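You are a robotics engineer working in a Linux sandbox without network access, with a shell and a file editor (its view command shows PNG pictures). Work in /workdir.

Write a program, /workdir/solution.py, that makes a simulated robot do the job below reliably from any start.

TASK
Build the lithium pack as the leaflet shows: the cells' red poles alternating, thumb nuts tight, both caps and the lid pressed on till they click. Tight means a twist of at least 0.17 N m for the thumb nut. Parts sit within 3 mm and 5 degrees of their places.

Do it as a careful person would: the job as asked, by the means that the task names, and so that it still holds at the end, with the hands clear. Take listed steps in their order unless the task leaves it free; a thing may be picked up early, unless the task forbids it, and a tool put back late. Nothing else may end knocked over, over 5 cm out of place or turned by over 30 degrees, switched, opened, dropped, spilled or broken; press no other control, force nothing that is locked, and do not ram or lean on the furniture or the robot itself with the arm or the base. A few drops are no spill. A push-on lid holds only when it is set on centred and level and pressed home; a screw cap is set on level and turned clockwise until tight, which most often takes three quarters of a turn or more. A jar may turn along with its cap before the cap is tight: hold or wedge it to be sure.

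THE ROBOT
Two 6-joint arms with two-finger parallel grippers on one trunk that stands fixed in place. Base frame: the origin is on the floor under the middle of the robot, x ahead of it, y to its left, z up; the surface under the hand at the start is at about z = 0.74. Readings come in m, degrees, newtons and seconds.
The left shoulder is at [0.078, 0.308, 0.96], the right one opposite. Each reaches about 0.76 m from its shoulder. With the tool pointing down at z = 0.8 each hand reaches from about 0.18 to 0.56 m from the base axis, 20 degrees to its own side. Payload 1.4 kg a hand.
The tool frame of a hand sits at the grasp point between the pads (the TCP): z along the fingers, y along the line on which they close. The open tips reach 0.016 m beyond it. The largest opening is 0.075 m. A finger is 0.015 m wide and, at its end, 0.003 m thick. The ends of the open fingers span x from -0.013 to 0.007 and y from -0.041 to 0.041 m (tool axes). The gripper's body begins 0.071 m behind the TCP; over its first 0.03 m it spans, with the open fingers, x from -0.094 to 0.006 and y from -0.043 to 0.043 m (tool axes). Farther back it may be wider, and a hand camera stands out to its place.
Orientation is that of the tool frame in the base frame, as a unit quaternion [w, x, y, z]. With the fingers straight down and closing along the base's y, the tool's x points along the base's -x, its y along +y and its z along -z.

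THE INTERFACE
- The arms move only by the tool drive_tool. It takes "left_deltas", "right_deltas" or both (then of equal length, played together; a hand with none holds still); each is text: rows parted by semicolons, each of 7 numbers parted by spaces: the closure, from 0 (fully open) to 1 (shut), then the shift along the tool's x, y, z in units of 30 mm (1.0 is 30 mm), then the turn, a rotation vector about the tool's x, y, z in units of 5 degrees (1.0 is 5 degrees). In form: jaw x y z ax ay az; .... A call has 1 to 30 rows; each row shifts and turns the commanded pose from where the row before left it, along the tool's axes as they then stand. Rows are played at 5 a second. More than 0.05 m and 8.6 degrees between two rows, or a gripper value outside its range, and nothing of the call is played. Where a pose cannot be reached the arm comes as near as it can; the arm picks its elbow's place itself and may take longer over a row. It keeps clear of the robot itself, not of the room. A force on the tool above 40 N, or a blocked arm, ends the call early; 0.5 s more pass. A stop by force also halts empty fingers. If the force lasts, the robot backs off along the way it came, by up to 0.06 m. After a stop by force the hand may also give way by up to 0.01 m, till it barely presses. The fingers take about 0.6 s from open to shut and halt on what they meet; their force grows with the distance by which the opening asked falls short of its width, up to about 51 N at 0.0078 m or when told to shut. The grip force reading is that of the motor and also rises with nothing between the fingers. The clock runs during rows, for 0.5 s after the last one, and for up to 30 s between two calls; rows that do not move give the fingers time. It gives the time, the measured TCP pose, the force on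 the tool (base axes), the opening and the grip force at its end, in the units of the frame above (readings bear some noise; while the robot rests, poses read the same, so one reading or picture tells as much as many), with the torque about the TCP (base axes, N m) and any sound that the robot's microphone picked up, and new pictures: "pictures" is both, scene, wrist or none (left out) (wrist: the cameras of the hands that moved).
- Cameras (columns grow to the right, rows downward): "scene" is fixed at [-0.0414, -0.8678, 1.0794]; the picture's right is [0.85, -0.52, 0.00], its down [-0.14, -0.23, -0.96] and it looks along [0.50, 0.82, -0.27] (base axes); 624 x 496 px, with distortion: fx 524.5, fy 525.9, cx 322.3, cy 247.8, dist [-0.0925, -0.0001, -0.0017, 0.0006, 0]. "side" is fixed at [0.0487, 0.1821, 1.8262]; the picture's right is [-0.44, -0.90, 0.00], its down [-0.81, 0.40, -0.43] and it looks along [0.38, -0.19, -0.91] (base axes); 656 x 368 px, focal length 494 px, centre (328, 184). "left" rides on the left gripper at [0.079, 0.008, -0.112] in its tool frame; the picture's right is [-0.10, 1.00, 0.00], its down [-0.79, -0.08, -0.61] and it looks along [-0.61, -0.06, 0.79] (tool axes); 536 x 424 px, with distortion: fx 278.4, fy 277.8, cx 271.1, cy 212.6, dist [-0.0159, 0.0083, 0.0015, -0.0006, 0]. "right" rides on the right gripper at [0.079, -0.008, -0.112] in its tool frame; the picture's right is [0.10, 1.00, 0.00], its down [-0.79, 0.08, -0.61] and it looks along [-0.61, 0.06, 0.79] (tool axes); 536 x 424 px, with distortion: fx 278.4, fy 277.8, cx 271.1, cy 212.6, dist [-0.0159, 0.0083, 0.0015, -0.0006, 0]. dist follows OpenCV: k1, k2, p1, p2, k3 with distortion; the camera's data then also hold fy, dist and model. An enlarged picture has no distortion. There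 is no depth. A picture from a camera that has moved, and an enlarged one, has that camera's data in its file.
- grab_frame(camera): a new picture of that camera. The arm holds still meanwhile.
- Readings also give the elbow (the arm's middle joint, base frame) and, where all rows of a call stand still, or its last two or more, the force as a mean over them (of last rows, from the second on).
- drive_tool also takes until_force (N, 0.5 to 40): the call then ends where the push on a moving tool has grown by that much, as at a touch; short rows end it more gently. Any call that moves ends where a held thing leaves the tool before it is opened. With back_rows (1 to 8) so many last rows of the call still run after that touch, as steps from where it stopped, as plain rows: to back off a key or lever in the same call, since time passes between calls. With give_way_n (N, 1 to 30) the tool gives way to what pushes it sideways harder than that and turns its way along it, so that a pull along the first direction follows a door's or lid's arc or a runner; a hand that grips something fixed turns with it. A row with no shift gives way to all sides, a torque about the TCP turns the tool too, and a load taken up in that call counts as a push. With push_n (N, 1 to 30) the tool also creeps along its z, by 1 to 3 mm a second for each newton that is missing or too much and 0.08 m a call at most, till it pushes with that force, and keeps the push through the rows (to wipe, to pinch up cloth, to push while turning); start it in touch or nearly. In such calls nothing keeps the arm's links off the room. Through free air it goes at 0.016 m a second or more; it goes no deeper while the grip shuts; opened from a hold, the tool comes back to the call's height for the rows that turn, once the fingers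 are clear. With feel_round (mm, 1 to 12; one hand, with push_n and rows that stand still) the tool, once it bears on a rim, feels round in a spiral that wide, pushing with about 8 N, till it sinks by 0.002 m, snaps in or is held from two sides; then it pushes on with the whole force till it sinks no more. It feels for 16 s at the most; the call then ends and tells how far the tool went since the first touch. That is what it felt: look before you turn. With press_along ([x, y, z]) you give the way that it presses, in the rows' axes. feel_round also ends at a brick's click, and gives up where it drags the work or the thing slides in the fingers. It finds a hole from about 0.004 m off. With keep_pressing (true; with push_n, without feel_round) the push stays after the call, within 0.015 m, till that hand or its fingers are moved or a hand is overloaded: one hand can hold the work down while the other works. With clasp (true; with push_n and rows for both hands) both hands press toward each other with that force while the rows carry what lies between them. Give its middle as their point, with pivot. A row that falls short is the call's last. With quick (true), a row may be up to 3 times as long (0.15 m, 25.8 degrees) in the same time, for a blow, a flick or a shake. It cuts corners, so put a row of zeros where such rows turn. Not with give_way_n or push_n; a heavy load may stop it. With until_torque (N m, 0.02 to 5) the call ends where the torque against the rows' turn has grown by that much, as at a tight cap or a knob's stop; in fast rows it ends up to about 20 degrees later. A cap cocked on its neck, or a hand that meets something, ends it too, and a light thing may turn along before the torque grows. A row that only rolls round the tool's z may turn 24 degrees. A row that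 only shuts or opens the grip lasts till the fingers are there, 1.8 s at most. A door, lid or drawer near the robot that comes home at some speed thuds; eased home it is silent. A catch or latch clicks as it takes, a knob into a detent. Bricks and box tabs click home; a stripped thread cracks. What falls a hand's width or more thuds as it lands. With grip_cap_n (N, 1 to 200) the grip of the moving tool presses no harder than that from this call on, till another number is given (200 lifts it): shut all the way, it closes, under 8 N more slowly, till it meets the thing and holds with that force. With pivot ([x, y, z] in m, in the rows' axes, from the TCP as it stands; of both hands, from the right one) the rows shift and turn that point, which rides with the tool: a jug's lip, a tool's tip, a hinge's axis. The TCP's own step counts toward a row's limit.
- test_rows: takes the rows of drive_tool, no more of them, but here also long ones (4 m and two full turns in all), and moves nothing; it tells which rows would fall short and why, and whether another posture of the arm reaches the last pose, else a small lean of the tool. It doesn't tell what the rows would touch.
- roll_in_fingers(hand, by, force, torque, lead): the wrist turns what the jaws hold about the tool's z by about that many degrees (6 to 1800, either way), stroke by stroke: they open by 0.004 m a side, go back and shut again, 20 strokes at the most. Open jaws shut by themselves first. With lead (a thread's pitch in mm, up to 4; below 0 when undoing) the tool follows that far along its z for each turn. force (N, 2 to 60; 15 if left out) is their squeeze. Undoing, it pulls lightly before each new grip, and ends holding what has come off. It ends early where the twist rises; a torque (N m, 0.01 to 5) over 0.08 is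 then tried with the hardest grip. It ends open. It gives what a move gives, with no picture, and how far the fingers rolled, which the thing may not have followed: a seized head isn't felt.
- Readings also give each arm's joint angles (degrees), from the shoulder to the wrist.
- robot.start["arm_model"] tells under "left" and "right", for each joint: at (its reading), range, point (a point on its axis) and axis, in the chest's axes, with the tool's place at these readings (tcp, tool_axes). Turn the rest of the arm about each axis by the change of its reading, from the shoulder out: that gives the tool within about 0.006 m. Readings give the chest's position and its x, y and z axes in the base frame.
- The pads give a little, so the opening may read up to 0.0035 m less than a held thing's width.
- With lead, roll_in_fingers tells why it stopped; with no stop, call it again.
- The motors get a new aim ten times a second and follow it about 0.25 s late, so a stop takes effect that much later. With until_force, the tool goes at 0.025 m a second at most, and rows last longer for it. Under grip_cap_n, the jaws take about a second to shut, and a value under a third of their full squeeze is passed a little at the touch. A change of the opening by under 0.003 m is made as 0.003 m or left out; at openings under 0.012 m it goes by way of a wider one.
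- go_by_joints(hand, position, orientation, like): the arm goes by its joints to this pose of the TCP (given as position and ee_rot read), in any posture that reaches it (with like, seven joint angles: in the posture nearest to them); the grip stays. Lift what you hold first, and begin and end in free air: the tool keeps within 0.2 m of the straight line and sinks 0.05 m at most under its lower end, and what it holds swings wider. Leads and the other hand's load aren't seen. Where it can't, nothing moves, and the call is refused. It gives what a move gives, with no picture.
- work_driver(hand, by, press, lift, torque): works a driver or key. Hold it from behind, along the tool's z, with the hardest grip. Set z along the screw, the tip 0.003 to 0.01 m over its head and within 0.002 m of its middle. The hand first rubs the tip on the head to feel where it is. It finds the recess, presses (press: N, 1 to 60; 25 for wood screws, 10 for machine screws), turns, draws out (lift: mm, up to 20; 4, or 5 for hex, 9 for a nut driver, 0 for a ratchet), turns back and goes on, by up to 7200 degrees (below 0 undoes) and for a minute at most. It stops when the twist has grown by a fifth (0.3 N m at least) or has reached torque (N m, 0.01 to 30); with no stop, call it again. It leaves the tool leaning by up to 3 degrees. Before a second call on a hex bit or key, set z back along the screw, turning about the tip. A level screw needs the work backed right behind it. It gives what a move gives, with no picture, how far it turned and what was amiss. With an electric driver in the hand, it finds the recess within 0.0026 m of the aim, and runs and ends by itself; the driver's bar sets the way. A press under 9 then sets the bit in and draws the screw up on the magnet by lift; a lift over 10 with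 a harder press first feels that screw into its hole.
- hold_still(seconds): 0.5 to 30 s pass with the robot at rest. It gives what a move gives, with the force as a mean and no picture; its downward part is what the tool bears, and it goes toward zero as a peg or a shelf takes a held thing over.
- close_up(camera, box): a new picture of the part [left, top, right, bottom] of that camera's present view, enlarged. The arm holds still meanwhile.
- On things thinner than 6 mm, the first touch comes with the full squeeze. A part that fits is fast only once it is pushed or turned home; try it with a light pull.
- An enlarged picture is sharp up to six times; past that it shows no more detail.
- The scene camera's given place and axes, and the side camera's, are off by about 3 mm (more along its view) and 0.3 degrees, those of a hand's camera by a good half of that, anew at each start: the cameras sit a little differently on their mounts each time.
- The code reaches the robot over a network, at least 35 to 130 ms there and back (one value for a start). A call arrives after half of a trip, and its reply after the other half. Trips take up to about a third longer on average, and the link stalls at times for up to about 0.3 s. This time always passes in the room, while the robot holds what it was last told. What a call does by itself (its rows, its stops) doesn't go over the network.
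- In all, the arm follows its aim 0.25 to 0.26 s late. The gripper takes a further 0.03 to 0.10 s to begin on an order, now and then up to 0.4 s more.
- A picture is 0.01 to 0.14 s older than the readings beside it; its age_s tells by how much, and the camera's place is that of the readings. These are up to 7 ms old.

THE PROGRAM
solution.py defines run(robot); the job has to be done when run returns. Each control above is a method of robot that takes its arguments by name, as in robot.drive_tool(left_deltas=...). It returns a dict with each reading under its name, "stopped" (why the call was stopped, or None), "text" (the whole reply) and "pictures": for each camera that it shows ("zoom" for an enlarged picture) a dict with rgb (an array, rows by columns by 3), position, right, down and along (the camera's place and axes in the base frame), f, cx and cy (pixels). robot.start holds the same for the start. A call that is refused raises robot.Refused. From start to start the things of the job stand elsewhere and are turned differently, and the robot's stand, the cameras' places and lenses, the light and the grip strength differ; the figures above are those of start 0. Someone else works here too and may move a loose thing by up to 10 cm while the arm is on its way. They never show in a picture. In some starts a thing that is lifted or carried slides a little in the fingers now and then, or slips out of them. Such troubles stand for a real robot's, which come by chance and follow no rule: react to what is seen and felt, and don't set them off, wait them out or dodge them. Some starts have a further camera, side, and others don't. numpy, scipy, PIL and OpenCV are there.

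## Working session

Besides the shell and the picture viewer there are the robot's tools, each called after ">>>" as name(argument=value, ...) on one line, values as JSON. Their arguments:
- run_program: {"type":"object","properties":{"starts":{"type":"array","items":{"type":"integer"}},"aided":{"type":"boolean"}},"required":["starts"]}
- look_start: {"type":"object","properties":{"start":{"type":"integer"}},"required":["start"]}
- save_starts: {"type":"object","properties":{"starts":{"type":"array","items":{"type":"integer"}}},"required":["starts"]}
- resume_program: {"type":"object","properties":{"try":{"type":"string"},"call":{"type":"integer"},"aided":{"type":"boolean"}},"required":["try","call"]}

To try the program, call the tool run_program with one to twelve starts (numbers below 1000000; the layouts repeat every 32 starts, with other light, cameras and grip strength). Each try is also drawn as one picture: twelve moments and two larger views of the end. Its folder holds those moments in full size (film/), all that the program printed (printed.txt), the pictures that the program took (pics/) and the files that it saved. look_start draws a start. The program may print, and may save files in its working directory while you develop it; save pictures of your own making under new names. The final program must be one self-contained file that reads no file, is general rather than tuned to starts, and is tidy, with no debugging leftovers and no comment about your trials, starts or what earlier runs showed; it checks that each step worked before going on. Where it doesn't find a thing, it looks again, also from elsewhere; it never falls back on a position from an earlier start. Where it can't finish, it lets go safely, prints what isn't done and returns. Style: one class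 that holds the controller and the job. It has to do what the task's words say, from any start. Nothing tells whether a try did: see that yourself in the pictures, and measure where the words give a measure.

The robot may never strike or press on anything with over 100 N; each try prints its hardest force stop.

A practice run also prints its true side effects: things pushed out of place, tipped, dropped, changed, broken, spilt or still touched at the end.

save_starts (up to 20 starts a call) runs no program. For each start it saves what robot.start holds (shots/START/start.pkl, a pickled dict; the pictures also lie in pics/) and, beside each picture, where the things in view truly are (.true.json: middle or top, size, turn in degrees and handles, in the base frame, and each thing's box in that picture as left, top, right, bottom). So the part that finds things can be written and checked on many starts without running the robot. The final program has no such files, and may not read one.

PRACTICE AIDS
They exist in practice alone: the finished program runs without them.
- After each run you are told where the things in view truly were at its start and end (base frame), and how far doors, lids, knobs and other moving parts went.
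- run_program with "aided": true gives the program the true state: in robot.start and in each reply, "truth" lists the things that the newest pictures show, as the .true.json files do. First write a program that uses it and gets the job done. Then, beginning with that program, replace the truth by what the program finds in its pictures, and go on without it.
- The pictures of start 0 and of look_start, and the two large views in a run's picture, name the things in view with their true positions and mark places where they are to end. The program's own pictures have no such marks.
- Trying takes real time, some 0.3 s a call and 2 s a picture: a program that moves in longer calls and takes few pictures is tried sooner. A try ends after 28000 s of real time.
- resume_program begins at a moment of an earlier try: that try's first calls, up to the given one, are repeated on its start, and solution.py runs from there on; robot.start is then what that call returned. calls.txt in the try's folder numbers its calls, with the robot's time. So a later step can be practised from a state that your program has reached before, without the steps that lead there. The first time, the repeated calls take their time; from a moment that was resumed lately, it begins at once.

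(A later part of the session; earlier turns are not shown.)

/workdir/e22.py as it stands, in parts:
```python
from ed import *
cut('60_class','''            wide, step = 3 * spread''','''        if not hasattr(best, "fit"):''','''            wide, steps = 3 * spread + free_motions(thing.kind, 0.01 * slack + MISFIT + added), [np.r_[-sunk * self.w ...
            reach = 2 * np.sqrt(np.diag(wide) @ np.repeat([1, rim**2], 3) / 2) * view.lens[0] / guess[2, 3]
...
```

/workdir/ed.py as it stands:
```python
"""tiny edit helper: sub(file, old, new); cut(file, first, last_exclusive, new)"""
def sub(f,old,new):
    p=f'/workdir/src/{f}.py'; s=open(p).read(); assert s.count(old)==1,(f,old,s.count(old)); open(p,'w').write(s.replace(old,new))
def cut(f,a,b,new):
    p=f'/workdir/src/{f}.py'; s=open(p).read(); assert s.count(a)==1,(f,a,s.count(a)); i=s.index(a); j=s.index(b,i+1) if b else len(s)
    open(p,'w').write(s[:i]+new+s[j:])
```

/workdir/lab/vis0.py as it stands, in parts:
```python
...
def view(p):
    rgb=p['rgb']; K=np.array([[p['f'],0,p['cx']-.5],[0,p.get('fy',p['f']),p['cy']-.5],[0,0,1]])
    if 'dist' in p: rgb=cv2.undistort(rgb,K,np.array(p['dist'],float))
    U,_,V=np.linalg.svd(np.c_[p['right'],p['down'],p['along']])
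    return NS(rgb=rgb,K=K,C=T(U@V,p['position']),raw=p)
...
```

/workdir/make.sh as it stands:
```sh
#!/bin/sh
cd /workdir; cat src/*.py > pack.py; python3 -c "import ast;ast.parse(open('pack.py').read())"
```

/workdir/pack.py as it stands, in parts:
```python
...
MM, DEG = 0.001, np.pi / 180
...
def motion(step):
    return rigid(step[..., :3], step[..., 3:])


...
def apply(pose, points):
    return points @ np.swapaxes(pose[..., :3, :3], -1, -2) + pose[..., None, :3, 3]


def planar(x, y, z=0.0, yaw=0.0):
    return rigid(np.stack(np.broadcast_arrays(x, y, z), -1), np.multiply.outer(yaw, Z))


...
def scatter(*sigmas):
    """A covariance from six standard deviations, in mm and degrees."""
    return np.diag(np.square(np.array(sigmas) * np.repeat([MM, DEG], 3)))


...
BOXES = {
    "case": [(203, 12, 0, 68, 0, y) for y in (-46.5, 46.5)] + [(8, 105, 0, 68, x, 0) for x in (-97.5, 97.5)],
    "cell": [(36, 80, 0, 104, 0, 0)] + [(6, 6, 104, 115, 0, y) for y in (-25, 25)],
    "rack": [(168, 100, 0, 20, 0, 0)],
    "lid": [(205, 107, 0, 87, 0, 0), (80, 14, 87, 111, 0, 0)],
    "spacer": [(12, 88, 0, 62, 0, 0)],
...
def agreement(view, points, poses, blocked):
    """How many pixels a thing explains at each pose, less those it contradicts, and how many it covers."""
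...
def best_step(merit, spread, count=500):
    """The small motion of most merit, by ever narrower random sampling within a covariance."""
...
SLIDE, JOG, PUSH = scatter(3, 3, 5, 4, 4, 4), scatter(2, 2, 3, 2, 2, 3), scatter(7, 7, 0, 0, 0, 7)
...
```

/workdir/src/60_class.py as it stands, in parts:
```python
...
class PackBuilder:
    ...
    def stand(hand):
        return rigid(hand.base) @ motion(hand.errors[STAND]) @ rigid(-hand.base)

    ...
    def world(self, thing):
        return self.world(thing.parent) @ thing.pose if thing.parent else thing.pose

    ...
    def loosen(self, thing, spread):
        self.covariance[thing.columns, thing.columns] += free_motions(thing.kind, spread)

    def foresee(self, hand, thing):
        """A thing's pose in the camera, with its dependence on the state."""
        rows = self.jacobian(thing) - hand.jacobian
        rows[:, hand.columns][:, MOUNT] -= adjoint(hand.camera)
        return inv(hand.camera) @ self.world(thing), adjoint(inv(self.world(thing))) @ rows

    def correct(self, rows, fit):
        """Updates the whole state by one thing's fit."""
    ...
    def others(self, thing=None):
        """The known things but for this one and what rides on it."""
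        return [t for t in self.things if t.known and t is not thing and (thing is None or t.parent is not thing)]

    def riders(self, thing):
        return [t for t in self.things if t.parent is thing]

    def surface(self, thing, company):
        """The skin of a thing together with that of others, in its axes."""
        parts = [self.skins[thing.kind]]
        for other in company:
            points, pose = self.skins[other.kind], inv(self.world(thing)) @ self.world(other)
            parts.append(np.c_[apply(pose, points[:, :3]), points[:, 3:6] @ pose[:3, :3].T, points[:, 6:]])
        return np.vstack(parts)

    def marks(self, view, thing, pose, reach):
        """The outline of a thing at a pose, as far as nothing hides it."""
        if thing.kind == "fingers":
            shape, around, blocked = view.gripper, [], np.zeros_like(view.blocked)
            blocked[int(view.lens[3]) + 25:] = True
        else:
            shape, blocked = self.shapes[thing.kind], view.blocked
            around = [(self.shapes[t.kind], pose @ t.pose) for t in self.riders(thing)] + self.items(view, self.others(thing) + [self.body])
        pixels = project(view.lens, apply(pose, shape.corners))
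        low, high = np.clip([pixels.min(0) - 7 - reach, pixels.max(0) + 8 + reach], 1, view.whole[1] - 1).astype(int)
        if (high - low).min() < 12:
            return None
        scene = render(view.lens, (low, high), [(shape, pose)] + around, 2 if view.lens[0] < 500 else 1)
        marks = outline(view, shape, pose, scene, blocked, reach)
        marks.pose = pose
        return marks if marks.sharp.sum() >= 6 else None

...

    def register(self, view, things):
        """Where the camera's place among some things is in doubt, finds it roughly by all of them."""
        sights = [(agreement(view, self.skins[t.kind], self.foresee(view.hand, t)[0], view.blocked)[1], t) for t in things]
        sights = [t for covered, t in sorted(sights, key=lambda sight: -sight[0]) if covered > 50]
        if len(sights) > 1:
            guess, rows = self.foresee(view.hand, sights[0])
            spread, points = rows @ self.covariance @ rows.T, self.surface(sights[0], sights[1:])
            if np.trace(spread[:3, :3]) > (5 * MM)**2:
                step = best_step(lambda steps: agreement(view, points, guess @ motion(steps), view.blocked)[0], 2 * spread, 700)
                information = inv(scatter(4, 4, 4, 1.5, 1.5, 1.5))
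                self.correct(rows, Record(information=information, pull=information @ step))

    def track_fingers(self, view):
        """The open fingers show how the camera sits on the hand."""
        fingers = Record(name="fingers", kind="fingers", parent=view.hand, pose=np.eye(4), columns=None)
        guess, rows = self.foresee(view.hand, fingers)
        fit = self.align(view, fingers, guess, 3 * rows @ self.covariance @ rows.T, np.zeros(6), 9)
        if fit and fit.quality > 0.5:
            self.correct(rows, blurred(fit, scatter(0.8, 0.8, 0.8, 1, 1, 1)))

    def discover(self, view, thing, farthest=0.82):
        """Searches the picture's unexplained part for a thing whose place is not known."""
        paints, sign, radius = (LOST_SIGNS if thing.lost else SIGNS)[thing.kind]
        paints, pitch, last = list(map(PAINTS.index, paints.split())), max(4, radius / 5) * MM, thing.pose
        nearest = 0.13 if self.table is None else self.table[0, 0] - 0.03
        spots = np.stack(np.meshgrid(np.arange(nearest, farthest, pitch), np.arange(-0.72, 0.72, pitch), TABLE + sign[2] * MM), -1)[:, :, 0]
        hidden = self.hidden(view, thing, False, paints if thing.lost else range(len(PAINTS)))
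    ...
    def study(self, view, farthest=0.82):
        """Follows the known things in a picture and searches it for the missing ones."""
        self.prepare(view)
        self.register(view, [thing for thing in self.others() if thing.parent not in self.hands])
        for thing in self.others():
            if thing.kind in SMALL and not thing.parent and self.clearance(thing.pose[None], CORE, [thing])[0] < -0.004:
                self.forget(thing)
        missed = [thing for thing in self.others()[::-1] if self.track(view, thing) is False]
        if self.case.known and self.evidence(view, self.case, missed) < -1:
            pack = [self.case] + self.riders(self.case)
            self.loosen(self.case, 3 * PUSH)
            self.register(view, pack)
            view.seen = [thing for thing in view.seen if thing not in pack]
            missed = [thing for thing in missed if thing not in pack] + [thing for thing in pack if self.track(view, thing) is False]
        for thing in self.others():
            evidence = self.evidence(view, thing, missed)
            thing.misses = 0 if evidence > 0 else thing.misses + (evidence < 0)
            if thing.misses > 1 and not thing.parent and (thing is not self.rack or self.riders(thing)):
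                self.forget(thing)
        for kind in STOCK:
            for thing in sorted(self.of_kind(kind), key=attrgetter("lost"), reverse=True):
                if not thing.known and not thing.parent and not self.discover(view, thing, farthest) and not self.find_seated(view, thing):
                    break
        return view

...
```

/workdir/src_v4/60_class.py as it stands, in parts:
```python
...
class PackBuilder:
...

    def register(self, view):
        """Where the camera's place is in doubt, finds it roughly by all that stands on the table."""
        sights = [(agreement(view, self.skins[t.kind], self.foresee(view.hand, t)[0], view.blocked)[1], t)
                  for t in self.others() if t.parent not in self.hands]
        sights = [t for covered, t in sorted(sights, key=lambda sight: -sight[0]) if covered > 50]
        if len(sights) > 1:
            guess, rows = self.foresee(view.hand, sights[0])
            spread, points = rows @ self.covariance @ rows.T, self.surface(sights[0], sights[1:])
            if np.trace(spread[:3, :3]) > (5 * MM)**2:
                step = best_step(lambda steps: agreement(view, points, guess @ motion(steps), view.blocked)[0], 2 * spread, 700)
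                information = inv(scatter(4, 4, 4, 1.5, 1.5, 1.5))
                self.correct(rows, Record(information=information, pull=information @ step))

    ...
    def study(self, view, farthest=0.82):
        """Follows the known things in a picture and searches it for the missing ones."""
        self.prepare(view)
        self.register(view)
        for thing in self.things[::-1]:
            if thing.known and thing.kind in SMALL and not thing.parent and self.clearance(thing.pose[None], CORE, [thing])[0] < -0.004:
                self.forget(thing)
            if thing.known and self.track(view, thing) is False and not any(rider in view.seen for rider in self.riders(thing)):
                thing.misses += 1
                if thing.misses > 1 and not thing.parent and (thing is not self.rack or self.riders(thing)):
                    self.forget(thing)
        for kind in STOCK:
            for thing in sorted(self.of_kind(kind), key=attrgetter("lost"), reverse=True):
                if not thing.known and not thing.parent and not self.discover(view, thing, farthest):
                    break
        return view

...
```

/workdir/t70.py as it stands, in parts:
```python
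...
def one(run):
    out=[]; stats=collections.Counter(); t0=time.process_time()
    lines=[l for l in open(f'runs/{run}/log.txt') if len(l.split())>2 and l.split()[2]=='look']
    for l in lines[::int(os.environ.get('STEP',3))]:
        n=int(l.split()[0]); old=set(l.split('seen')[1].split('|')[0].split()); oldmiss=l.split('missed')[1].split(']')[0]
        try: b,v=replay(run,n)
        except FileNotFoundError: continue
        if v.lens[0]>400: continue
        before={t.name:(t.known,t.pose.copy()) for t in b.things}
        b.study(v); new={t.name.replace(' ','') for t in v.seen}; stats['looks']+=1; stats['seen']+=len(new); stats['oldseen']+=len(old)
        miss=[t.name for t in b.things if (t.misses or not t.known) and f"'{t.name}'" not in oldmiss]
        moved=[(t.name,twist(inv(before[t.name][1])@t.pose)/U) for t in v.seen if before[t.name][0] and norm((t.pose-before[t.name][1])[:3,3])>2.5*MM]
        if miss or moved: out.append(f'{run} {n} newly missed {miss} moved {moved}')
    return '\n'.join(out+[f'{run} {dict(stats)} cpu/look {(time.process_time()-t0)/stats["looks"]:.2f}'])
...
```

View /workdir/tmp/c.png

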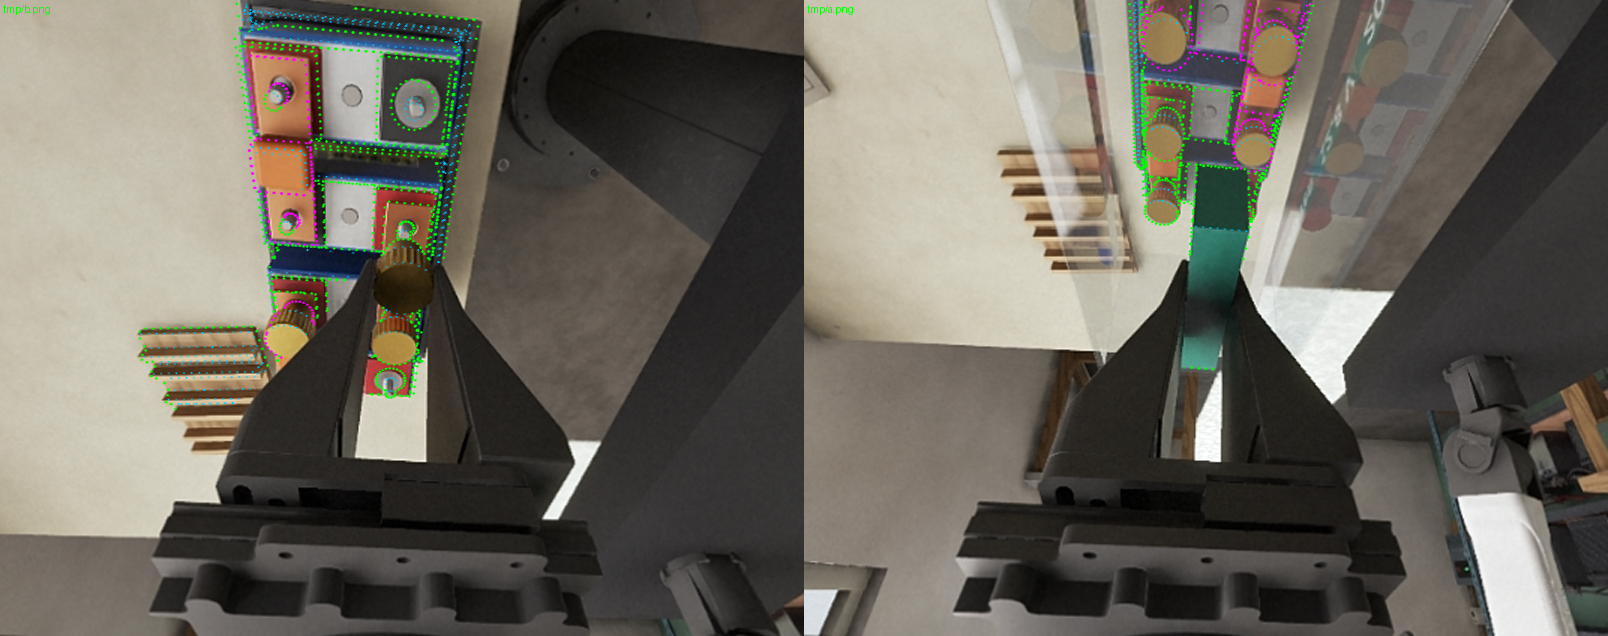

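```bash
cd /workdir && cat > e23.py <<'E'
from ed import *
cut('60_class','''    def register(self, view, things):''','''    def track_fingers''','''    def register(self, view, things):
        """Where the camera's place among some things is in doubt, finds it roughly by all of them."""
        sights = [(agreement(view, self.skins[t.kind], self.foresee(view.hand, t)[0], view.blocked)[1], t) for t in things]
        sights = [t for covered, t in sorted(sights, key=lambda sight: -sight[0]) if covered > 50]
        if len(sights) > 1:
            guess, rows = self.foresee(view.hand, sights[0])
            spread, points = rows @ self.covariance @ rows.T, self.surface(sights[0], sights[1:])
            if np.trace(spread[:3, :3]) > (5 * MM)**2:
                step = best_step(lambda steps: agreement(view, points, guess @ motion(steps), view.blocked)[0], 2 * spread, 700)
                information = inv(scatter(4, 4, 4, 1.5, 1.5, 1.5))
                self.correct(rows, Record(information=information, pull=information @ step))

    def register_pack(self, view):
        """Finds a pack that was pushed.  As its bays look alike, it also tries the places whole bays away."""
        guess, points = self.foresee(view.hand, self.case)[0], self.surface(self.case, self.riders(self.case))[::3]

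        def merit(poses):
            return agreement(view, points, guess @ poses, view.blocked)[0]

        found = motion(best_step(lambda steps: merit(motion(steps)), scatter(40, 40, 0, 0, 0, 15), 1500))
        found = [pose @ motion(best_step(lambda steps: merit(pose @ motion(steps)), PUSH / 2, 100))
                 for pose in found @ planar(np.array([0, -50, 50, -100, 100]) * MM, 0)]
        self.case.pose = self.case.pose @ max(found, key=merit)
        self.loosen(self.case, PUSH / 4)

''')
sub('60_class','''            self.loosen(self.case, 3 * PUSH)
            self.register(view, pack)
''','''            self.register_pack(view)
''')
sub('60_class','''    def register(self, view, things):
        """Where the camera's place among some things is in doubt, finds it roughly by all of them."""
        sights = [(agreement(view, self.skins[t.kind], self.foresee(view.hand, t)[0], view.blocked)[1], t) for t in things]
''','''    def register(self, view):
        """Where the camera's place is in doubt, finds it roughly by all the things that stand."""
        things = [thing for thing in self.others() if thing.parent not in self.hands]
        sights = [(agreement(view, self.skins[t.kind], self.foresee(view.hand, t)[0], view.blocked)[1], t) for t in things]
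''')
sub('60_class','self.register(view, [thing for thing in self.others() if thing.parent not in self.hands])','self.register(view)')
E
cp -r src src_tmp; python3 e23.py && ./make.sh && time python3 t71.py 035_start19 035_start21
```

```text
035_start19 89 d6 y2 riders 1: K0  0.9/ 0.1 r0.1 | K0  0.7/ 0.1 r0.6 | K0  0.7/ 0.1 r0.8
035_start19 89 d17 y9 riders 1: K0  0.9/ 0.1 r0.1 | K0  0.9/ 0.0 r0.6 | K0  0.9/ 0.0 r0.8
035_start19 89 d45 y15 riders 1: K0  0.7/ 0.1 r0.3 | K0  0.7/ 0.1 r0.5 | K0  0.7/ 0.1 r0.5
035_start19 89 d90 y20 riders 1: K1 89.9/20.0 r0.0 | K0  0.7/ 0.1 r0.4 | K0  0.6/ 0.1 r0.6
035_start19 238 d6 y2 riders 5: K0  1.0/ 0.0 r0.1 | K0  1.0/ 0.0 r0.2 | K0  1.1/ 0.0 r0.3
035_start19 238 d17 y9 riders 5: K0  0.3/ 0.0 r0.0 | K0  0.2/ 0.0 r0.1 | K0  0.3/ 0.0 r0.2
035_start19 238 d45 y15 riders 5: K1 45.0/15.0 r0.0 | ?0 45.0/15.0 r0.0 | K0  4.4/ 0.0 r0.1
035_start19 238 d90 y20 riders 5: K0 90.0/20.0 r0.0 | K0 90.0/20.0 r0.0 | K0 90.0/20.0 r0.0
035_start19 335 d6 y2 riders 9: K0 104.9/ 8.5 r0.2 | K0 105.0/ 8.5 r0.2 | K0 105.0/ 8.4 r0.2
035_start19 335 d17 y9 riders 9: K0 95.9/10.1 r0.0 | K0 96.0/10.1 r0.0 | K0 96.0/10.0 r0.1
035_start19 335 d45 y15 riders 9: K0 93.4/ 8.9 r0.1 | K0 93.4/ 8.9 r0.1 | K0 93.5/ 8.9 r0.1
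035_start19 335 d90 y20 riders 9: K0 86.7/19.9 r0.0 | K0 86.7/19.9 r0.0 | K0 86.7/19.9 r0.0
035_start19 683 d6 y2 riders 13: K0  6.1/ 2.0 r0.4 | K0  6.3/ 2.0 r0.3 | K0  6.4/ 1.9 r0.4
035_start19 683 d17 y9 riders 13: K1 146.9/14.1 r0.0 | K1 272.0/ 3.7 r0.0 | K1 272.0/ 3.5 r0.0
035_start19 683 d45 y15 riders 13: K0 151.1/ 0.6 r0.0 | K0 150.8/ 0.3 r0.0 | K0 150.7/ 0.2 r0.0
035_start19 683 d90 y20 riders 13: K0 232.8/23.0 r0.0 | K0 236.3/22.2 r0.0 | K0 236.3/22.2 r0.0
035_start19 995 d6 y2 riders 17: K0  5.3/ 2.0 r1.1 | K0  5.1/ 2.0 r2.2 | K0  5.0/ 2.0 r2.1
035_start19 995 d17 y9 riders 17: K1 105.5/ 6.7 r0.0 | ?0 222.6/26.1 r0.0 | ?0 297.2/ 5.9 r0.0
035_start19 995 d45 y15 riders 17: K0 44.5/15.0 r0.7 | K1 44.4/15.0 r0.9 | ?0 44.3/15.0 r0.9
035_start19 995 d90 y20 riders 17: K1 90.0/20.0 r0.0 | ?0 90.0/20.0 r0.0 | ?0 119.1/41.4 r0.0
035_start19 1047 d6 y2 riders 18: K0  6.1/ 2.0 r2.1 | K0  6.1/ 2.0 r1.7 | K0  6.1/ 2.0 r2.3
035_start19 1047 d17 y9 riders 18: K0 109.4/21.0 r1.5 | K0 109.8/21.3 r1.8 | K0 110.0/21.4 r1.9
035_start19 1047 d45 y15 riders 18: K1 185.5/45.6 r0.0 | K1 194.1/43.5 r0.0 | K1 194.1/43.5 r0.0
035_start19 1047 d90 y20 riders 18: K0 90.4/20.0 r0.3 | K0 90.3/20.0 r0.4 | K0 90.3/20.0 r0.4
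035_start21 132 d6 y2 riders 1: K0  0.3/ 0.2 r0.0 | K0  0.2/ 0.2 r0.3 | K0  0.2/ 0.2 r0.4
035_start21 132 d17 y9 riders 1: K0 39.7/27.2 r0.0 | K0 39.7/27.2 r0.0 | K0 39.7/27.2 r0.0
035_start21 132 d45 y15 riders 1: K0 45.0/15.0 r0.0 | K0 45.0/15.0 r0.0 | K0 45.0/15.0 r0.0
035_start21 132 d90 y20 riders 1: K1 90.0/20.0 r0.0 | K0  0.4/ 0.3 r0.0 | K0  0.4/ 0.3 r0.3
035_start21 260 d6 y2 riders 5: K1  0.8/ 0.1 r0.0 | K0  0.5/ 0.0 r0.2 | K0  0.5/ 0.0 r0.3
035_start21 260 d17 y9 riders 5: K0  1.0/ 0.1 r0.0 | K0  1.1/ 0.2 r0.3 | K0  1.2/ 0.2 r0.4
035_start21 260 d45 y15 riders 5: K0 45.0/15.0 r0.0 | K0 44.9/15.0 r0.0 | K0 44.9/15.0 r0.0
035_start21 260 d90 y20 riders 5: K0 62.3/ 1.2 r0.0 | K0 62.3/ 1.2 r0.0 | K0 62.3/ 1.2 r0.0
035_start21 403 d6 y2 riders 9: K0 87.1/24.1 r0.1 | K0 87.2/24.0 r0.1 | K0 88.9/25.1 r0.2
035_start21 403 d17 y9 riders 9: K0 88.8/ 4.1 r0.0 | K0 88.8/ 4.1 r0.0 | K0 88.8/ 4.1 r0.0
035_start21 403 d45 y15 riders 9: K0 93.0/10.3 r0.0 | K0 93.1/10.3 r0.0 | K0 93.1/10.3 r0.0
035_start21 403 d90 y20 riders 9: K1 90.0/20.0 r0.0 | ?0 90.0/20.0 r0.0 | ?0 118.4/14.9 r0.1
035_start21 669 d6 y2 riders 13: K0  1.4/ 0.3 r0.2 | K0  1.1/ 0.3 r0.3 | K0  1.1/ 0.3 r0.3
035_start21 669 d17 y9 riders 13: K1  0.2/ 0.2 r0.0 | K0  0.3/ 0.2 r0.3 | K0  0.3/ 0.2 r0.4
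035_start21 669 d45 y15 riders 13: K1 142.5/26.9 r0.0 | ?0 148.7/49.8 r0.0 | ?0 115.4/50.7 r0.0
035_start21 669 d90 y20 riders 13: K1 140.5/65.3 r0.0 | ?0 148.5/49.9 r0.0 | ?0 135.5/47.9 r0.0
035_start21 953 d6 y2 riders 17: K0 153.1/23.9 r0.1 | K0 154.5/24.7 r0.1 | K0 154.5/24.7 r0.1
035_start21 953 d17 y9 riders 17: K1 108.9/ 3.2 r0.0 | K1 151.1/24.5 r0.0 | K1 152.2/24.9 r0.0
035_start21 953 d45 y15 riders 17: K0 153.5/24.4 r0.0 | K0 153.4/24.3 r0.0 | K0 153.4/24.3 r0.0
035_start21 953 d90 y20 riders 17: K1 50.8/11.2 r7.4 | ?0 87.5/21.6 r10.0 | ?0 123.5/34.3 r10.0
035_start21 1003 d6 y2 riders 18: K0  6.2/ 2.0 r1.3 | K0  6.3/ 2.0 r1.3 | K0  6.3/ 1.9 r1.4
035_start21 1003 d17 y9 riders 18: K1 130.2/ 3.0 r0.0 | ?0 127.1/36.2 r5.3 | ?0 149.0/43.3 r5.3
035_start21 1003 d45 y15 riders 18: K0 99.2/ 0.9 r0.3 | K0 99.2/ 0.9 r0.4 | K0 99.3/ 0.9 r0.5
035_start21 1003 d90 y20 riders 18: K0 219.3/39.7 r0.0 | K0 221.1/39.2 r0.0 | K0 221.1/39.2 r0.0
real	0m59.352s
user	1m48.668s
sys	0m6.967s
```

```bash
cd /workdir && cat > e24.py <<'E'
from ed import *
cut('60_class','''    def surface(self, thing, company):''','''    def marks(''','''    def surface(self, thing, company):
        """The skin of a thing together with that of others, in its axes, less what they cover of each other."""
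        members = [(other.kind, inv(self.world(thing)) @ self.world(other)) for other in [thing] + company]
        points = np.vstack([np.c_[apply(pose, self.skins[kind][:, :3]), self.skins[kind][:, 3:6] @ pose[:3, :3].T, self.skins[kind][:, 6:]]
                            for kind, pose in members])
        for kind, pose in members * bool(company):
            ahead = apply(inv(pose), points[:, :3] + np.multiply.outer((0.005, 0.017), points[:, 3:6])) / MM
            for dx, dy, z0, z1, x, y in BOXES[kind]:
                bare = (abs(ahead - (x, y, (z0 + z1) / 2)) > np.array([dx, dy, z1 - z0]) / 2).any(2).all(0)
                points, ahead = points[bare], ahead[:, bare]
        return points

''')
sub('60_class',"self.surface(self.case, self.riders(self.case))[::3]","self.surface(self.case, self.riders(self.case))[::2]")
E
python3 e24.py && ./make.sh && time python3 t71.py 035_start19 035_start21
```

```text
035_start19 89 d6 y2 riders 1: K0  0.9/ 0.1 r0.1 | K0  0.7/ 0.1 r0.6 | K0  0.7/ 0.1 r0.8
035_start19 89 d17 y9 riders 1: K0  0.8/ 0.1 r0.1 | K0  0.9/ 0.1 r0.5 | K0  0.9/ 0.1 r0.6
035_start19 89 d45 y15 riders 1: K0  0.5/ 0.1 r0.4 | K0  0.6/ 0.1 r0.6 | K0  0.6/ 0.1 r0.7
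035_start19 89 d90 y20 riders 1: K1 89.9/20.0 r0.0 | K0  0.6/ 0.1 r0.6 | K0  0.7/ 0.1 r0.8
035_start19 238 d6 y2 riders 5: K0  1.0/ 0.0 r0.1 | K0  1.0/ 0.0 r0.2 | K0  1.1/ 0.0 r0.3
035_start19 238 d17 y9 riders 5: K0  0.4/ 0.0 r0.0 | K0  0.3/ 0.0 r0.2 | K0  0.4/ 0.0 r0.2
035_start19 238 d45 y15 riders 5: K1 45.0/15.0 r0.0 | ?0 45.0/15.0 r0.0 | K0  4.4/ 0.0 r0.1
035_start19 238 d90 y20 riders 5: K0 90.0/20.0 r0.0 | K0 90.0/20.0 r0.0 | K0 90.0/20.0 r0.0
035_start19 335 d6 y2 riders 9: K0  1.0/ 0.2 r0.3 | K0  1.0/ 0.2 r0.5 | K0  1.0/ 0.2 r0.7
035_start19 335 d17 y9 riders 9: K0  0.3/ 0.1 r0.3 | K0  0.2/ 0.1 r0.5 | K0  0.2/ 0.1 r0.7
035_start19 335 d45 y15 riders 9: K0  2.0/ 0.1 r0.2 | K0  2.0/ 0.1 r0.5 | K0  2.1/ 0.1 r0.6
035_start19 335 d90 y20 riders 9: K0 153.2/ 1.3 r0.1 | K1 153.2/ 1.3 r0.1 | ?0 153.3/ 1.3 r0.1
035_start19 683 d6 y2 riders 13: K0  6.1/ 2.0 r0.4 | K0  6.3/ 2.0 r0.3 | K0  6.4/ 1.9 r0.4
035_start19 683 d17 y9 riders 13: K0  0.4/ 0.0 r0.2 | K0  0.4/ 0.0 r0.2 | K0  0.4/ 0.0 r0.3
035_start19 683 d45 y15 riders 13: K0  0.8/ 0.0 r0.1 | K0  0.8/ 0.0 r0.2 | K0  0.8/ 0.0 r0.3
035_start19 683 d90 y20 riders 13: K0  0.7/ 0.0 r0.1 | K0  0.7/ 0.0 r0.2 | K0  0.7/ 0.0 r0.2
035_start19 995 d6 y2 riders 17: K0  5.3/ 2.0 r1.1 | K0  5.1/ 2.0 r2.2 | K0  5.0/ 2.0 r2.1
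035_start19 995 d17 y9 riders 17: K0  0.9/ 0.1 r0.2 | K0  0.9/ 0.1 r0.2 | K0  0.9/ 0.1 r0.2
035_start19 995 d45 y15 riders 17: K0 44.5/15.0 r0.7 | K1 44.4/15.0 r0.9 | ?0 44.3/15.0 r0.9
035_start19 995 d90 y20 riders 17: K1 90.0/20.0 r0.0 | ?0 90.0/20.0 r0.0 | ?0 102.1/18.1 r0.0
035_start19 1047 d6 y2 riders 18: K0  6.1/ 2.0 r2.1 | K0  6.1/ 2.0 r1.7 | K0  6.1/ 2.0 r2.3
035_start19 1047 d17 y9 riders 18: K0 50.2/ 0.6 r0.0 | K0 50.3/ 0.5 r0.0 | K0 50.3/ 0.5 r0.1
035_start19 1047 d45 y15 riders 18: K0 50.2/ 0.5 r1.8 | K0 50.2/ 0.5 r2.2 | K0 50.3/ 0.5 r2.5
035_start19 1047 d90 y20 riders 18: K0 90.4/20.0 r0.3 | K0 90.3/20.0 r0.4 | K0 90.3/20.0 r0.4
035_start21 132 d6 y2 riders 1: K0  0.3/ 0.2 r0.0 | K0  0.2/ 0.2 r0.3 | K0  0.2/ 0.2 r0.4
035_start21 132 d17 y9 riders 1: K0  0.2/ 0.2 r0.0 | K0  0.1/ 0.1 r0.3 | K0  0.2/ 0.1 r0.4
035_start21 132 d45 y15 riders 1: K0 45.0/15.0 r0.0 | K0 45.0/15.0 r0.0 | K0 45.0/15.0 r0.0
035_start21 132 d90 y20 riders 1: K1 90.0/20.0 r0.0 | K0  0.3/ 0.3 r0.0 | K0  0.3/ 0.2 r0.3
035_start21 260 d6 y2 riders 5: K1  0.8/ 0.2 r0.0 | K0  0.5/ 0.0 r0.2 | K0  0.5/ 0.0 r0.3
035_start21 260 d17 y9 riders 5: K0  1.0/ 0.1 r0.0 | K0  1.2/ 0.2 r0.3 | K0  1.3/ 0.2 r0.5
035_start21 260 d45 y15 riders 5: K0 45.0/15.0 r0.0 | K0 44.9/15.0 r0.0 | K0 44.9/15.0 r0.0
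035_start21 260 d90 y20 riders 5: K0  0.5/ 0.1 r0.3 | K0  0.3/ 0.1 r0.4 | K0  0.3/ 0.1 r0.6
035_start21 403 d6 y2 riders 9: K0  0.9/ 0.3 r0.3 | K0  0.8/ 0.3 r0.3 | K0  0.7/ 0.3 r0.4
035_start21 403 d17 y9 riders 9: K0  0.1/ 0.3 r0.3 | K0  0.2/ 0.3 r0.3 | K0  0.2/ 0.4 r0.4
035_start21 403 d45 y15 riders 9: K0  0.2/ 0.3 r0.3 | K0  0.3/ 0.3 r0.3 | K0  0.3/ 0.4 r0.4
035_start21 403 d90 y20 riders 9: K1 90.0/20.0 r0.0 | ?0 90.0/20.0 r0.0 | ?0 150.5/25.3 r0.1
035_start21 669 d6 y2 riders 13: K0  1.4/ 0.3 r0.2 | K0  1.1/ 0.3 r0.2 | K0  1.1/ 0.3 r0.3
035_start21 669 d17 y9 riders 13: K1  0.2/ 0.2 r0.0 | K0  0.3/ 0.2 r0.3 | K0  0.3/ 0.2 r0.4
035_start21 669 d45 y15 riders 13: K0  0.4/ 0.2 r0.4 | K0  0.5/ 0.2 r0.4 | K0  0.5/ 0.2 r0.4
035_start21 669 d90 y20 riders 13: K0  0.5/ 0.2 r0.4 | K0  0.5/ 0.2 r0.4 | K0  0.5/ 0.2 r0.5
035_start21 953 d6 y2 riders 17: K0  0.9/ 0.1 r0.1 | K0  0.9/ 0.1 r0.2 | K0  0.9/ 0.1 r0.2
035_start21 953 d17 y9 riders 17: K1 35.1/ 3.7 r0.0 | K0 51.2/ 0.3 r0.0 | K0 51.3/ 0.2 r0.1
035_start21 953 d45 y15 riders 17: K0  1.8/ 0.0 r0.1 | K0  1.7/ 0.0 r0.2 | K0  1.7/ 0.0 r0.3
035_start21 953 d90 y20 riders 17: K1 33.2/ 0.5 r0.0 | K0 50.0/ 0.2 r0.3 | K0 50.0/ 0.1 r0.3
035_start21 1003 d6 y2 riders 18: K0  6.2/ 2.0 r1.3 | K0  6.3/ 2.0 r1.3 | K0  6.3/ 1.9 r1.4
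035_start21 1003 d17 y9 riders 18: K0 49.7/ 0.1 r0.0 | K0 49.7/ 0.1 r0.0 | K0 49.7/ 0.1 r0.0
035_start21 1003 d45 y15 riders 18: K0 49.6/ 0.1 r0.0 | K0 49.6/ 0.1 r0.0 | K0 49.6/ 0.1 r1.6
035_start21 1003 d90 y20 riders 18: K0 156.0/ 3.5 r0.0 | K0 156.0/ 3.5 r0.0 | K0 156.0/ 3.5 r0.0
real	0m41.441s
user	1m18.140s
sys	0m1.847s
```

```bash
cd /workdir && cat > e25.py <<'E'
from ed import *
sub('60_class','''            return agreement(view, points, guess @ poses, view.blocked)[0]

        found = motion(best_step(lambda steps: merit(motion(steps)), scatter(40, 40, 0, 0, 0, 15), 1500))
        found = [pose @ motion(best_step(lambda steps: merit(pose @ motion(steps)), PUSH / 2, 100))
                 for pose in found @ planar(np.array([0, -50, 50, -100, 100]) * MM, 0)]
''','''            return agreement(view, points, guess @ poses, view.blocked)[0] * np.exp(-norm(poses[..., :3, 3], axis=-1) / 0.3)

        found = motion(best_step(lambda steps: merit(motion(steps)), scatter(40, 40, 0, 0, 0, 15), 1500))
        found = [pose @ motion(best_step(lambda steps: merit(pose @ motion(steps)), PUSH / 2, 100))
                 for pose in [np.eye(4), *found @ planar(np.array([0, -50, 50, -100, 100]) * MM, 0)]]
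''')
E
python3 e25.py && ./make.sh && time python3 t71.py 035_start19 035_start21 | grep -v "K0  [0-2]\.[0-9]/ 0\.. r...$"; sed -i 's/b.study(v); new=/orp=b.register_pack; b.register_pack=lambda v:(out.append(f"{run} {n} REGISTER_PACK"),orp(v)); b.study(v); new=/' t70.py; STEP=1 python3 t70.py 035_start17 035_start19 035_start20 035_start21 035_start23 035_start16 028_start8 028_start15 | grep -v "missed \['spacer .'\] moved \[\]"
```

```text
035_start19 238 d45 y15 riders 5: K1 45.0/15.0 r0.0 | ?0 45.0/15.0 r0.0 | K0  4.4/ 0.0 r0.1
035_start19 238 d90 y20 riders 5: K0 90.0/20.0 r0.0 | K0 90.0/20.0 r0.0 | K0 90.0/20.0 r0.0
035_start19 335 d90 y20 riders 9: K0 150.7/ 4.7 r2.0 | K0 150.9/ 4.8 r1.6 | K0 150.8/ 4.7 r1.7
035_start19 683 d6 y2 riders 13: K0  6.1/ 2.0 r0.4 | K0  6.3/ 2.0 r0.3 | K0  6.4/ 1.9 r0.4
035_start19 995 d6 y2 riders 17: K0  5.3/ 2.0 r1.1 | K0  5.1/ 2.0 r2.2 | K0  5.0/ 2.0 r2.1
035_start19 995 d45 y15 riders 17: K0 44.5/15.0 r0.7 | K1 44.4/15.0 r0.9 | ?0 44.3/15.0 r0.9
035_start19 995 d90 y20 riders 17: K1 90.0/20.0 r0.0 | ?0 90.0/20.0 r0.0 | ?0 102.1/18.1 r0.0
035_start19 1047 d6 y2 riders 18: K0  6.1/ 2.0 r2.1 | K0  6.1/ 2.0 r1.7 | K0  6.1/ 2.0 r2.3
035_start19 1047 d90 y20 riders 18: K0 90.4/20.0 r0.3 | K0 90.3/20.0 r0.4 | K0 90.3/20.0 r0.4
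035_start21 132 d45 y15 riders 1: K0 45.0/15.0 r0.0 | K0 45.0/15.0 r0.0 | K0 45.0/15.0 r0.0
035_start21 260 d45 y15 riders 5: K0 45.0/15.0 r0.0 | K0 44.9/15.0 r0.0 | K0 44.9/15.0 r0.0
035_start21 403 d90 y20 riders 9: K1 90.0/20.0 r0.0 | ?0 90.0/20.0 r0.0 | ?0 150.5/25.3 r0.1
035_start21 953 d90 y20 riders 17: K0 49.7/ 0.3 r0.1 | K0 49.6/ 0.2 r0.1 | K0 49.6/ 0.1 r0.1
035_start21 1003 d6 y2 riders 18: K0  6.2/ 2.0 r1.3 | K0  6.3/ 2.0 r1.3 | K0  6.3/ 1.9 r1.4
035_start21 1003 d17 y9 riders 18: K0 49.7/ 0.1 r0.0 | K0 49.7/ 0.1 r0.0 | K0 49.7/ 0.1 r0.0
035_start21 1003 d45 y15 riders 18: K0 49.6/ 0.1 r0.0 | K0 49.6/ 0.1 r0.0 | K0 49.6/ 0.1 r1.5
035_start21 1003 d90 y20 riders 18: K0 140.5/32.5 r0.0 | K0 140.5/32.5 r0.0 | K0 140.5/32.5 r0.0
035_start17 110 newly missed [] moved [('rack 1', array([-1.9,  2.4, -0. , -0. , -0. ,  0.1]))]
035_start17 113 newly missed [] moved [('rack 1', array([-1.9,  2.7,  0. , -0. ,  0. ,  0.2]))]
035_start17 116 newly missed [] moved [('spacer 9', array([ 1.5,  1.8, -1.1, -1.9,  1.9, -3.6]))]
035_start17 367 newly missed ['bar 10'] moved []
035_start17 461 newly missed ['lid 6'] moved []
035_start17 467 newly missed [] moved [('lid 6', array([-6. , 10. , -0. ,  0. , -0. ,  0.8]))]
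035_start17 472 newly missed [] moved [('lid 6', array([-7.5,  9.3, -0.1,  0. , -0. ,  1.6]))]
035_start17 735 newly missed ['nut 14'] moved []
035_start17 812 newly missed [] moved [('lid 6', array([-0.1,  4.2,  0. , -0. ,  0. ,  0.4]))]
035_start17 815 newly missed [] moved [('lid 6', array([-0.2, -2.6, -0. , -0. ,  0. , -0.4]))]
035_start17 1035 newly missed ['rack 1', 'nut 15'] moved []
035_start17 1057 newly missed ['nut 15', 'nut 17'] moved []
035_start17 {'looks': 244, 'seen': 2024, 'oldseen': 2024} cpu/look 0.21
035_start19 323 newly missed [] moved [('rack 1', array([ 5.5,  0.5,  0. , -0. , -0. ,  0.4]))]
035_start19 498 newly missed ['rack 1'] moved []
035_start19 568 newly missed [] moved [('rack 1', array([ 5.4, -0.3,  0. , -0. , -0. ,  0.3]))]
035_start19 656 newly missed [] moved [('rack 1', array([-5.8,  0.5, -0. ,  0. ,  0. , -0.8]))]
035_start19 {'looks': 251, 'seen': 2133, 'oldseen': 2139} cpu/look 0.20
035_start20 92 newly missed [] moved [('case 0', array([ 2.2,  4.1, -0. , -0.1, -0. , -0. ]))]
035_start20 218 newly missed [] moved [('rack 1', array([-9.5, -0.8,  0. ,  0. ,  0. , -0.2]))]
035_start20 236 newly missed [] moved [('rack 1', array([17.4,  0.8, -0. ,  0. , -0. ,  0.6]))]
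035_start20 325 newly missed [] moved [('rack 1', array([ 7.3,  0. , -0. ,  0. , -0. , -0.6]))]
035_start20 962 newly missed ['nut 16'] moved []
035_start20 {'looks': 229, 'seen': 1763, 'oldseen': 1765} cpu/look 0.18
035_start21 90 newly missed [] moved [('lid 6', array([ 1.8, -1.7,  0.4,  0. , -0. ,  0.2]))]
035_start21 122 newly missed [] moved [('spacer 7', array([-1.6, -2.4,  2.8,  0.7, -1.5,  2.7]))]
035_start21 363 newly missed [] moved [('rack 1', array([-7.1,  0.3,  0. , -0. ,  0. ,  0. ]))]
035_start21 489 newly missed [] moved [('rack 1', array([ 5. , -0.2, -0. , -0. , -0. , -0.2]))]
035_start21 771 newly missed [] moved [('nut 16', array([-1.2,  1.2, -2. , -0.1,  0.1, -0.1]))]
035_start21 870 newly missed [] moved [('nut 17', array([ 1.5, -1.9, -1.7,  0.1, -0. , -0.1]))]
035_start21 980 newly missed [] moved [('lid 6', array([-2.5, -0.2, -3.1, -0.1,  0.6,  0.1]))]
035_start21 {'looks': 244, 'seen': 1938, 'oldseen': 1946} cpu/look 0.18
035_start23 91 newly missed [] moved [('case 0', array([-0.3,  2.6,  0. ,  0.1, -0.1,  0.3]))]
035_start23 263 newly missed ['rack 1'] moved []
035_start23 447 newly missed [] moved [('spacer 7', array([ 1.7,  2.6, -2.2,  0.4, -0.1,  1.1]))]
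035_start23 {'looks': 226, 'seen': 1936, 'oldseen': 1944} cpu/look 0.19
035_start16 318 newly missed [] moved [('cell 5', array([-3.7,  3.1, -6.6, -0.4,  2.4,  0.1]))]
035_start16 319 newly missed [] moved [('cell 5', array([-3.8,  2.7, -6.9, -0.8,  2.5,  0.1]))]
035_start16 {'looks': 208, 'seen': 1733, 'oldseen': 1734} cpu/look 0.19
028_start8 114 newly missed [] moved [('rack 1', array([ 2.6, -0.6,  0.1, -0. , -0. , -0.4]))]
028_start8 130 newly missed [] moved [('nut 17', array([-5.7, -1.2, -0. ,  0. , -0. , -0. ])), ('lid 6', array([-1.5, -8.8, -0. , -0. ,  0. , -0.5]))]
028_start8 143 newly missed [] moved [('nut 17', array([ 6.7,  0.1,  0. ,  0. , -0. , -0. ])), ('lid 6', array([ 3.2,  9.7,  0. , -0. , -0. ,  0.4])), ('case 0', array([-0.3,  3.6, -0. ,  0. , -0. ,  0.3]))]
028_start8 303 newly missed [] moved [('cell 4', array([ 0.1,  1.7, -3.8,  1.5,  0.1, -0.3]))]
028_start8 305 newly missed ['cell 2'] moved [('black cap 20', array([ 6. ,  5.5,  0. , -0. ,  0. , -0. ])), ('red cap 19', array([-5.8,  7.2,  0. , -0. , -0. ,  0. ])), ('nut 17', array([-8. ,  8.8, -0. , -0. , -0. , -0. ])), ('nut 14', array([-4.1,  6.4,  0. , -0. ,  0. ,  0. ])), ('nut 13', array([ 1.4, -6.4, -0. ,  0. , -0. , -0. ])), ('bar 12', array([-2.4, 10.1,  0. ,  0. ,  0. ,  0.3])), ('bar 11', array([ 7.2,  4.7, -0. ,  0. , -0. , -0. ])), ('bar 10', array([ 9.3,  7.2,  0. ,  0. , -0. , -0.9])), ('lid 6', array([-15.5, -11.7,   0. ,   0. ,   0. ,   0.9])), ('cell 5', array([ 5.3, -3.5, -0. , -0. , -0. ,  0.1])), ('cell 3', array([ 3.6,  6. , -0. ,  0. , -0. , -0. ])), ('rack 1', array([-6.9, -2.3,  0. ,  0. , -0. , -0.2])), ('case 0', array([-5.4, -4.2,  0. , -0. ,  0. , -0.5]))]
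028_start8 347 newly missed [] moved [('spacer 7', array([ 0.8, -2.1,  2.8, -0.4,  0.3,  0.1]))]
028_start8 385 newly missed [] moved [('cell 5', array([ 2.4, -3. ,  0.3, -0.5, -1.6, -0.8]))]
028_start8 402 newly missed [] moved [('cell 5', array([ 3.7, -1.9,  0. ,  0.1, -0.1, -7.4]))]
028_start8 420 newly missed [] moved [('cell 5', array([ 0.6, -2.3, -5. , -1.7, -0.3,  0.2]))]
028_start8 1060 newly missed [] moved [('lid 6', array([ 5.9, -0.1, -0.2, -0.1,  0.9,  0. ]))]
028_start8 1062 newly missed [] moved [('lid 6', array([ 6. , -0.2, -0.2, -0.1,  0.9,  0.1]))]
028_start8 1069 newly missed [] moved [('lid 6', array([ 9.2, -0.6,  0. ,  0. , -0.1, -0.4]))]
028_start8 1072 newly missed [] moved [('lid 6', array([10.1, -0.3,  0. ,  0.1, -0. , -0.5]))]
028_start8 1104 newly missed [] moved [('lid 6', array([-1. , -2.4, -0.1,  0.5, -0.3,  0.1]))]
028_start8 {'looks': 258, 'seen': 2192, 'oldseen': 2264} cpu/look 0.18
028_start15 178 newly missed [] moved [('case 0', array([-5.4, -5.3,  0. , -0. , -0. ,  0.9]))]
028_start15 188 newly missed ['rack 1'] moved []
028_start15 234 newly missed ['nut 16', 'nut 17'] moved [('black cap 20', array([-22.5,  -6.3,   0. ,   0. ,   0. ,  -0. ])), ('red cap 19', array([-19.3,  -1.7,  -0. ,  -0. ,   0. ,  -0. ])), ('nut 15', array([-17. ,   1.1,   0. ,  -0. ,   0. ,  -0. ])), ('nut 14', array([  9.7, -14.9,  -0.1,  -0. ,   0. ,  -0. ])), ('bar 12', array([ 1.8, 28. ,  0. ,  0. , -0. ,  0.8])), ('bar 10', array([-12.1,  16.4,  -0. ,   0. ,   0. ,  -0.8]))]
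028_start15 235 newly missed [] moved [('red cap 19', array([17.2,  2.5,  0. , -0. ,  0. ,  0. ])), ('nut 17', array([28.1,  2.9, -0. ,  0. ,  0. ,  0. ])), ('nut 16', array([15.6, -1. ,  0. ,  0. , -0. ,  0. ])), ('nut 15', array([15.2,  0.4,  0. , -0. , -0. , -0. ])), ('bar 10', array([ 12. , -13.7,   0. ,   0. ,   0. ,   0.3]))]
028_start15 256 newly missed [] moved [('cell 4', array([-0.1, -1.8, -4.6, -1.5, -0. , -0.2]))]
028_start15 318 newly missed [] moved [('cell 5', array([ 0.7, -1.4, -6. , -0.7, -0.4, -0.1]))]
028_start15 752 newly missed [] moved [('nut 18', array([ 3.5, -0.9,  0. , -0. , -0. ,  0. ]))]
028_start15 969 newly missed ['nut 13'] moved []
028_start15 {'looks': 251, 'seen': 2005, 'oldseen': 2068} cpu/look 0.19
real	0m39.186s
user	1m14.790s
sys	0m1.678s
```

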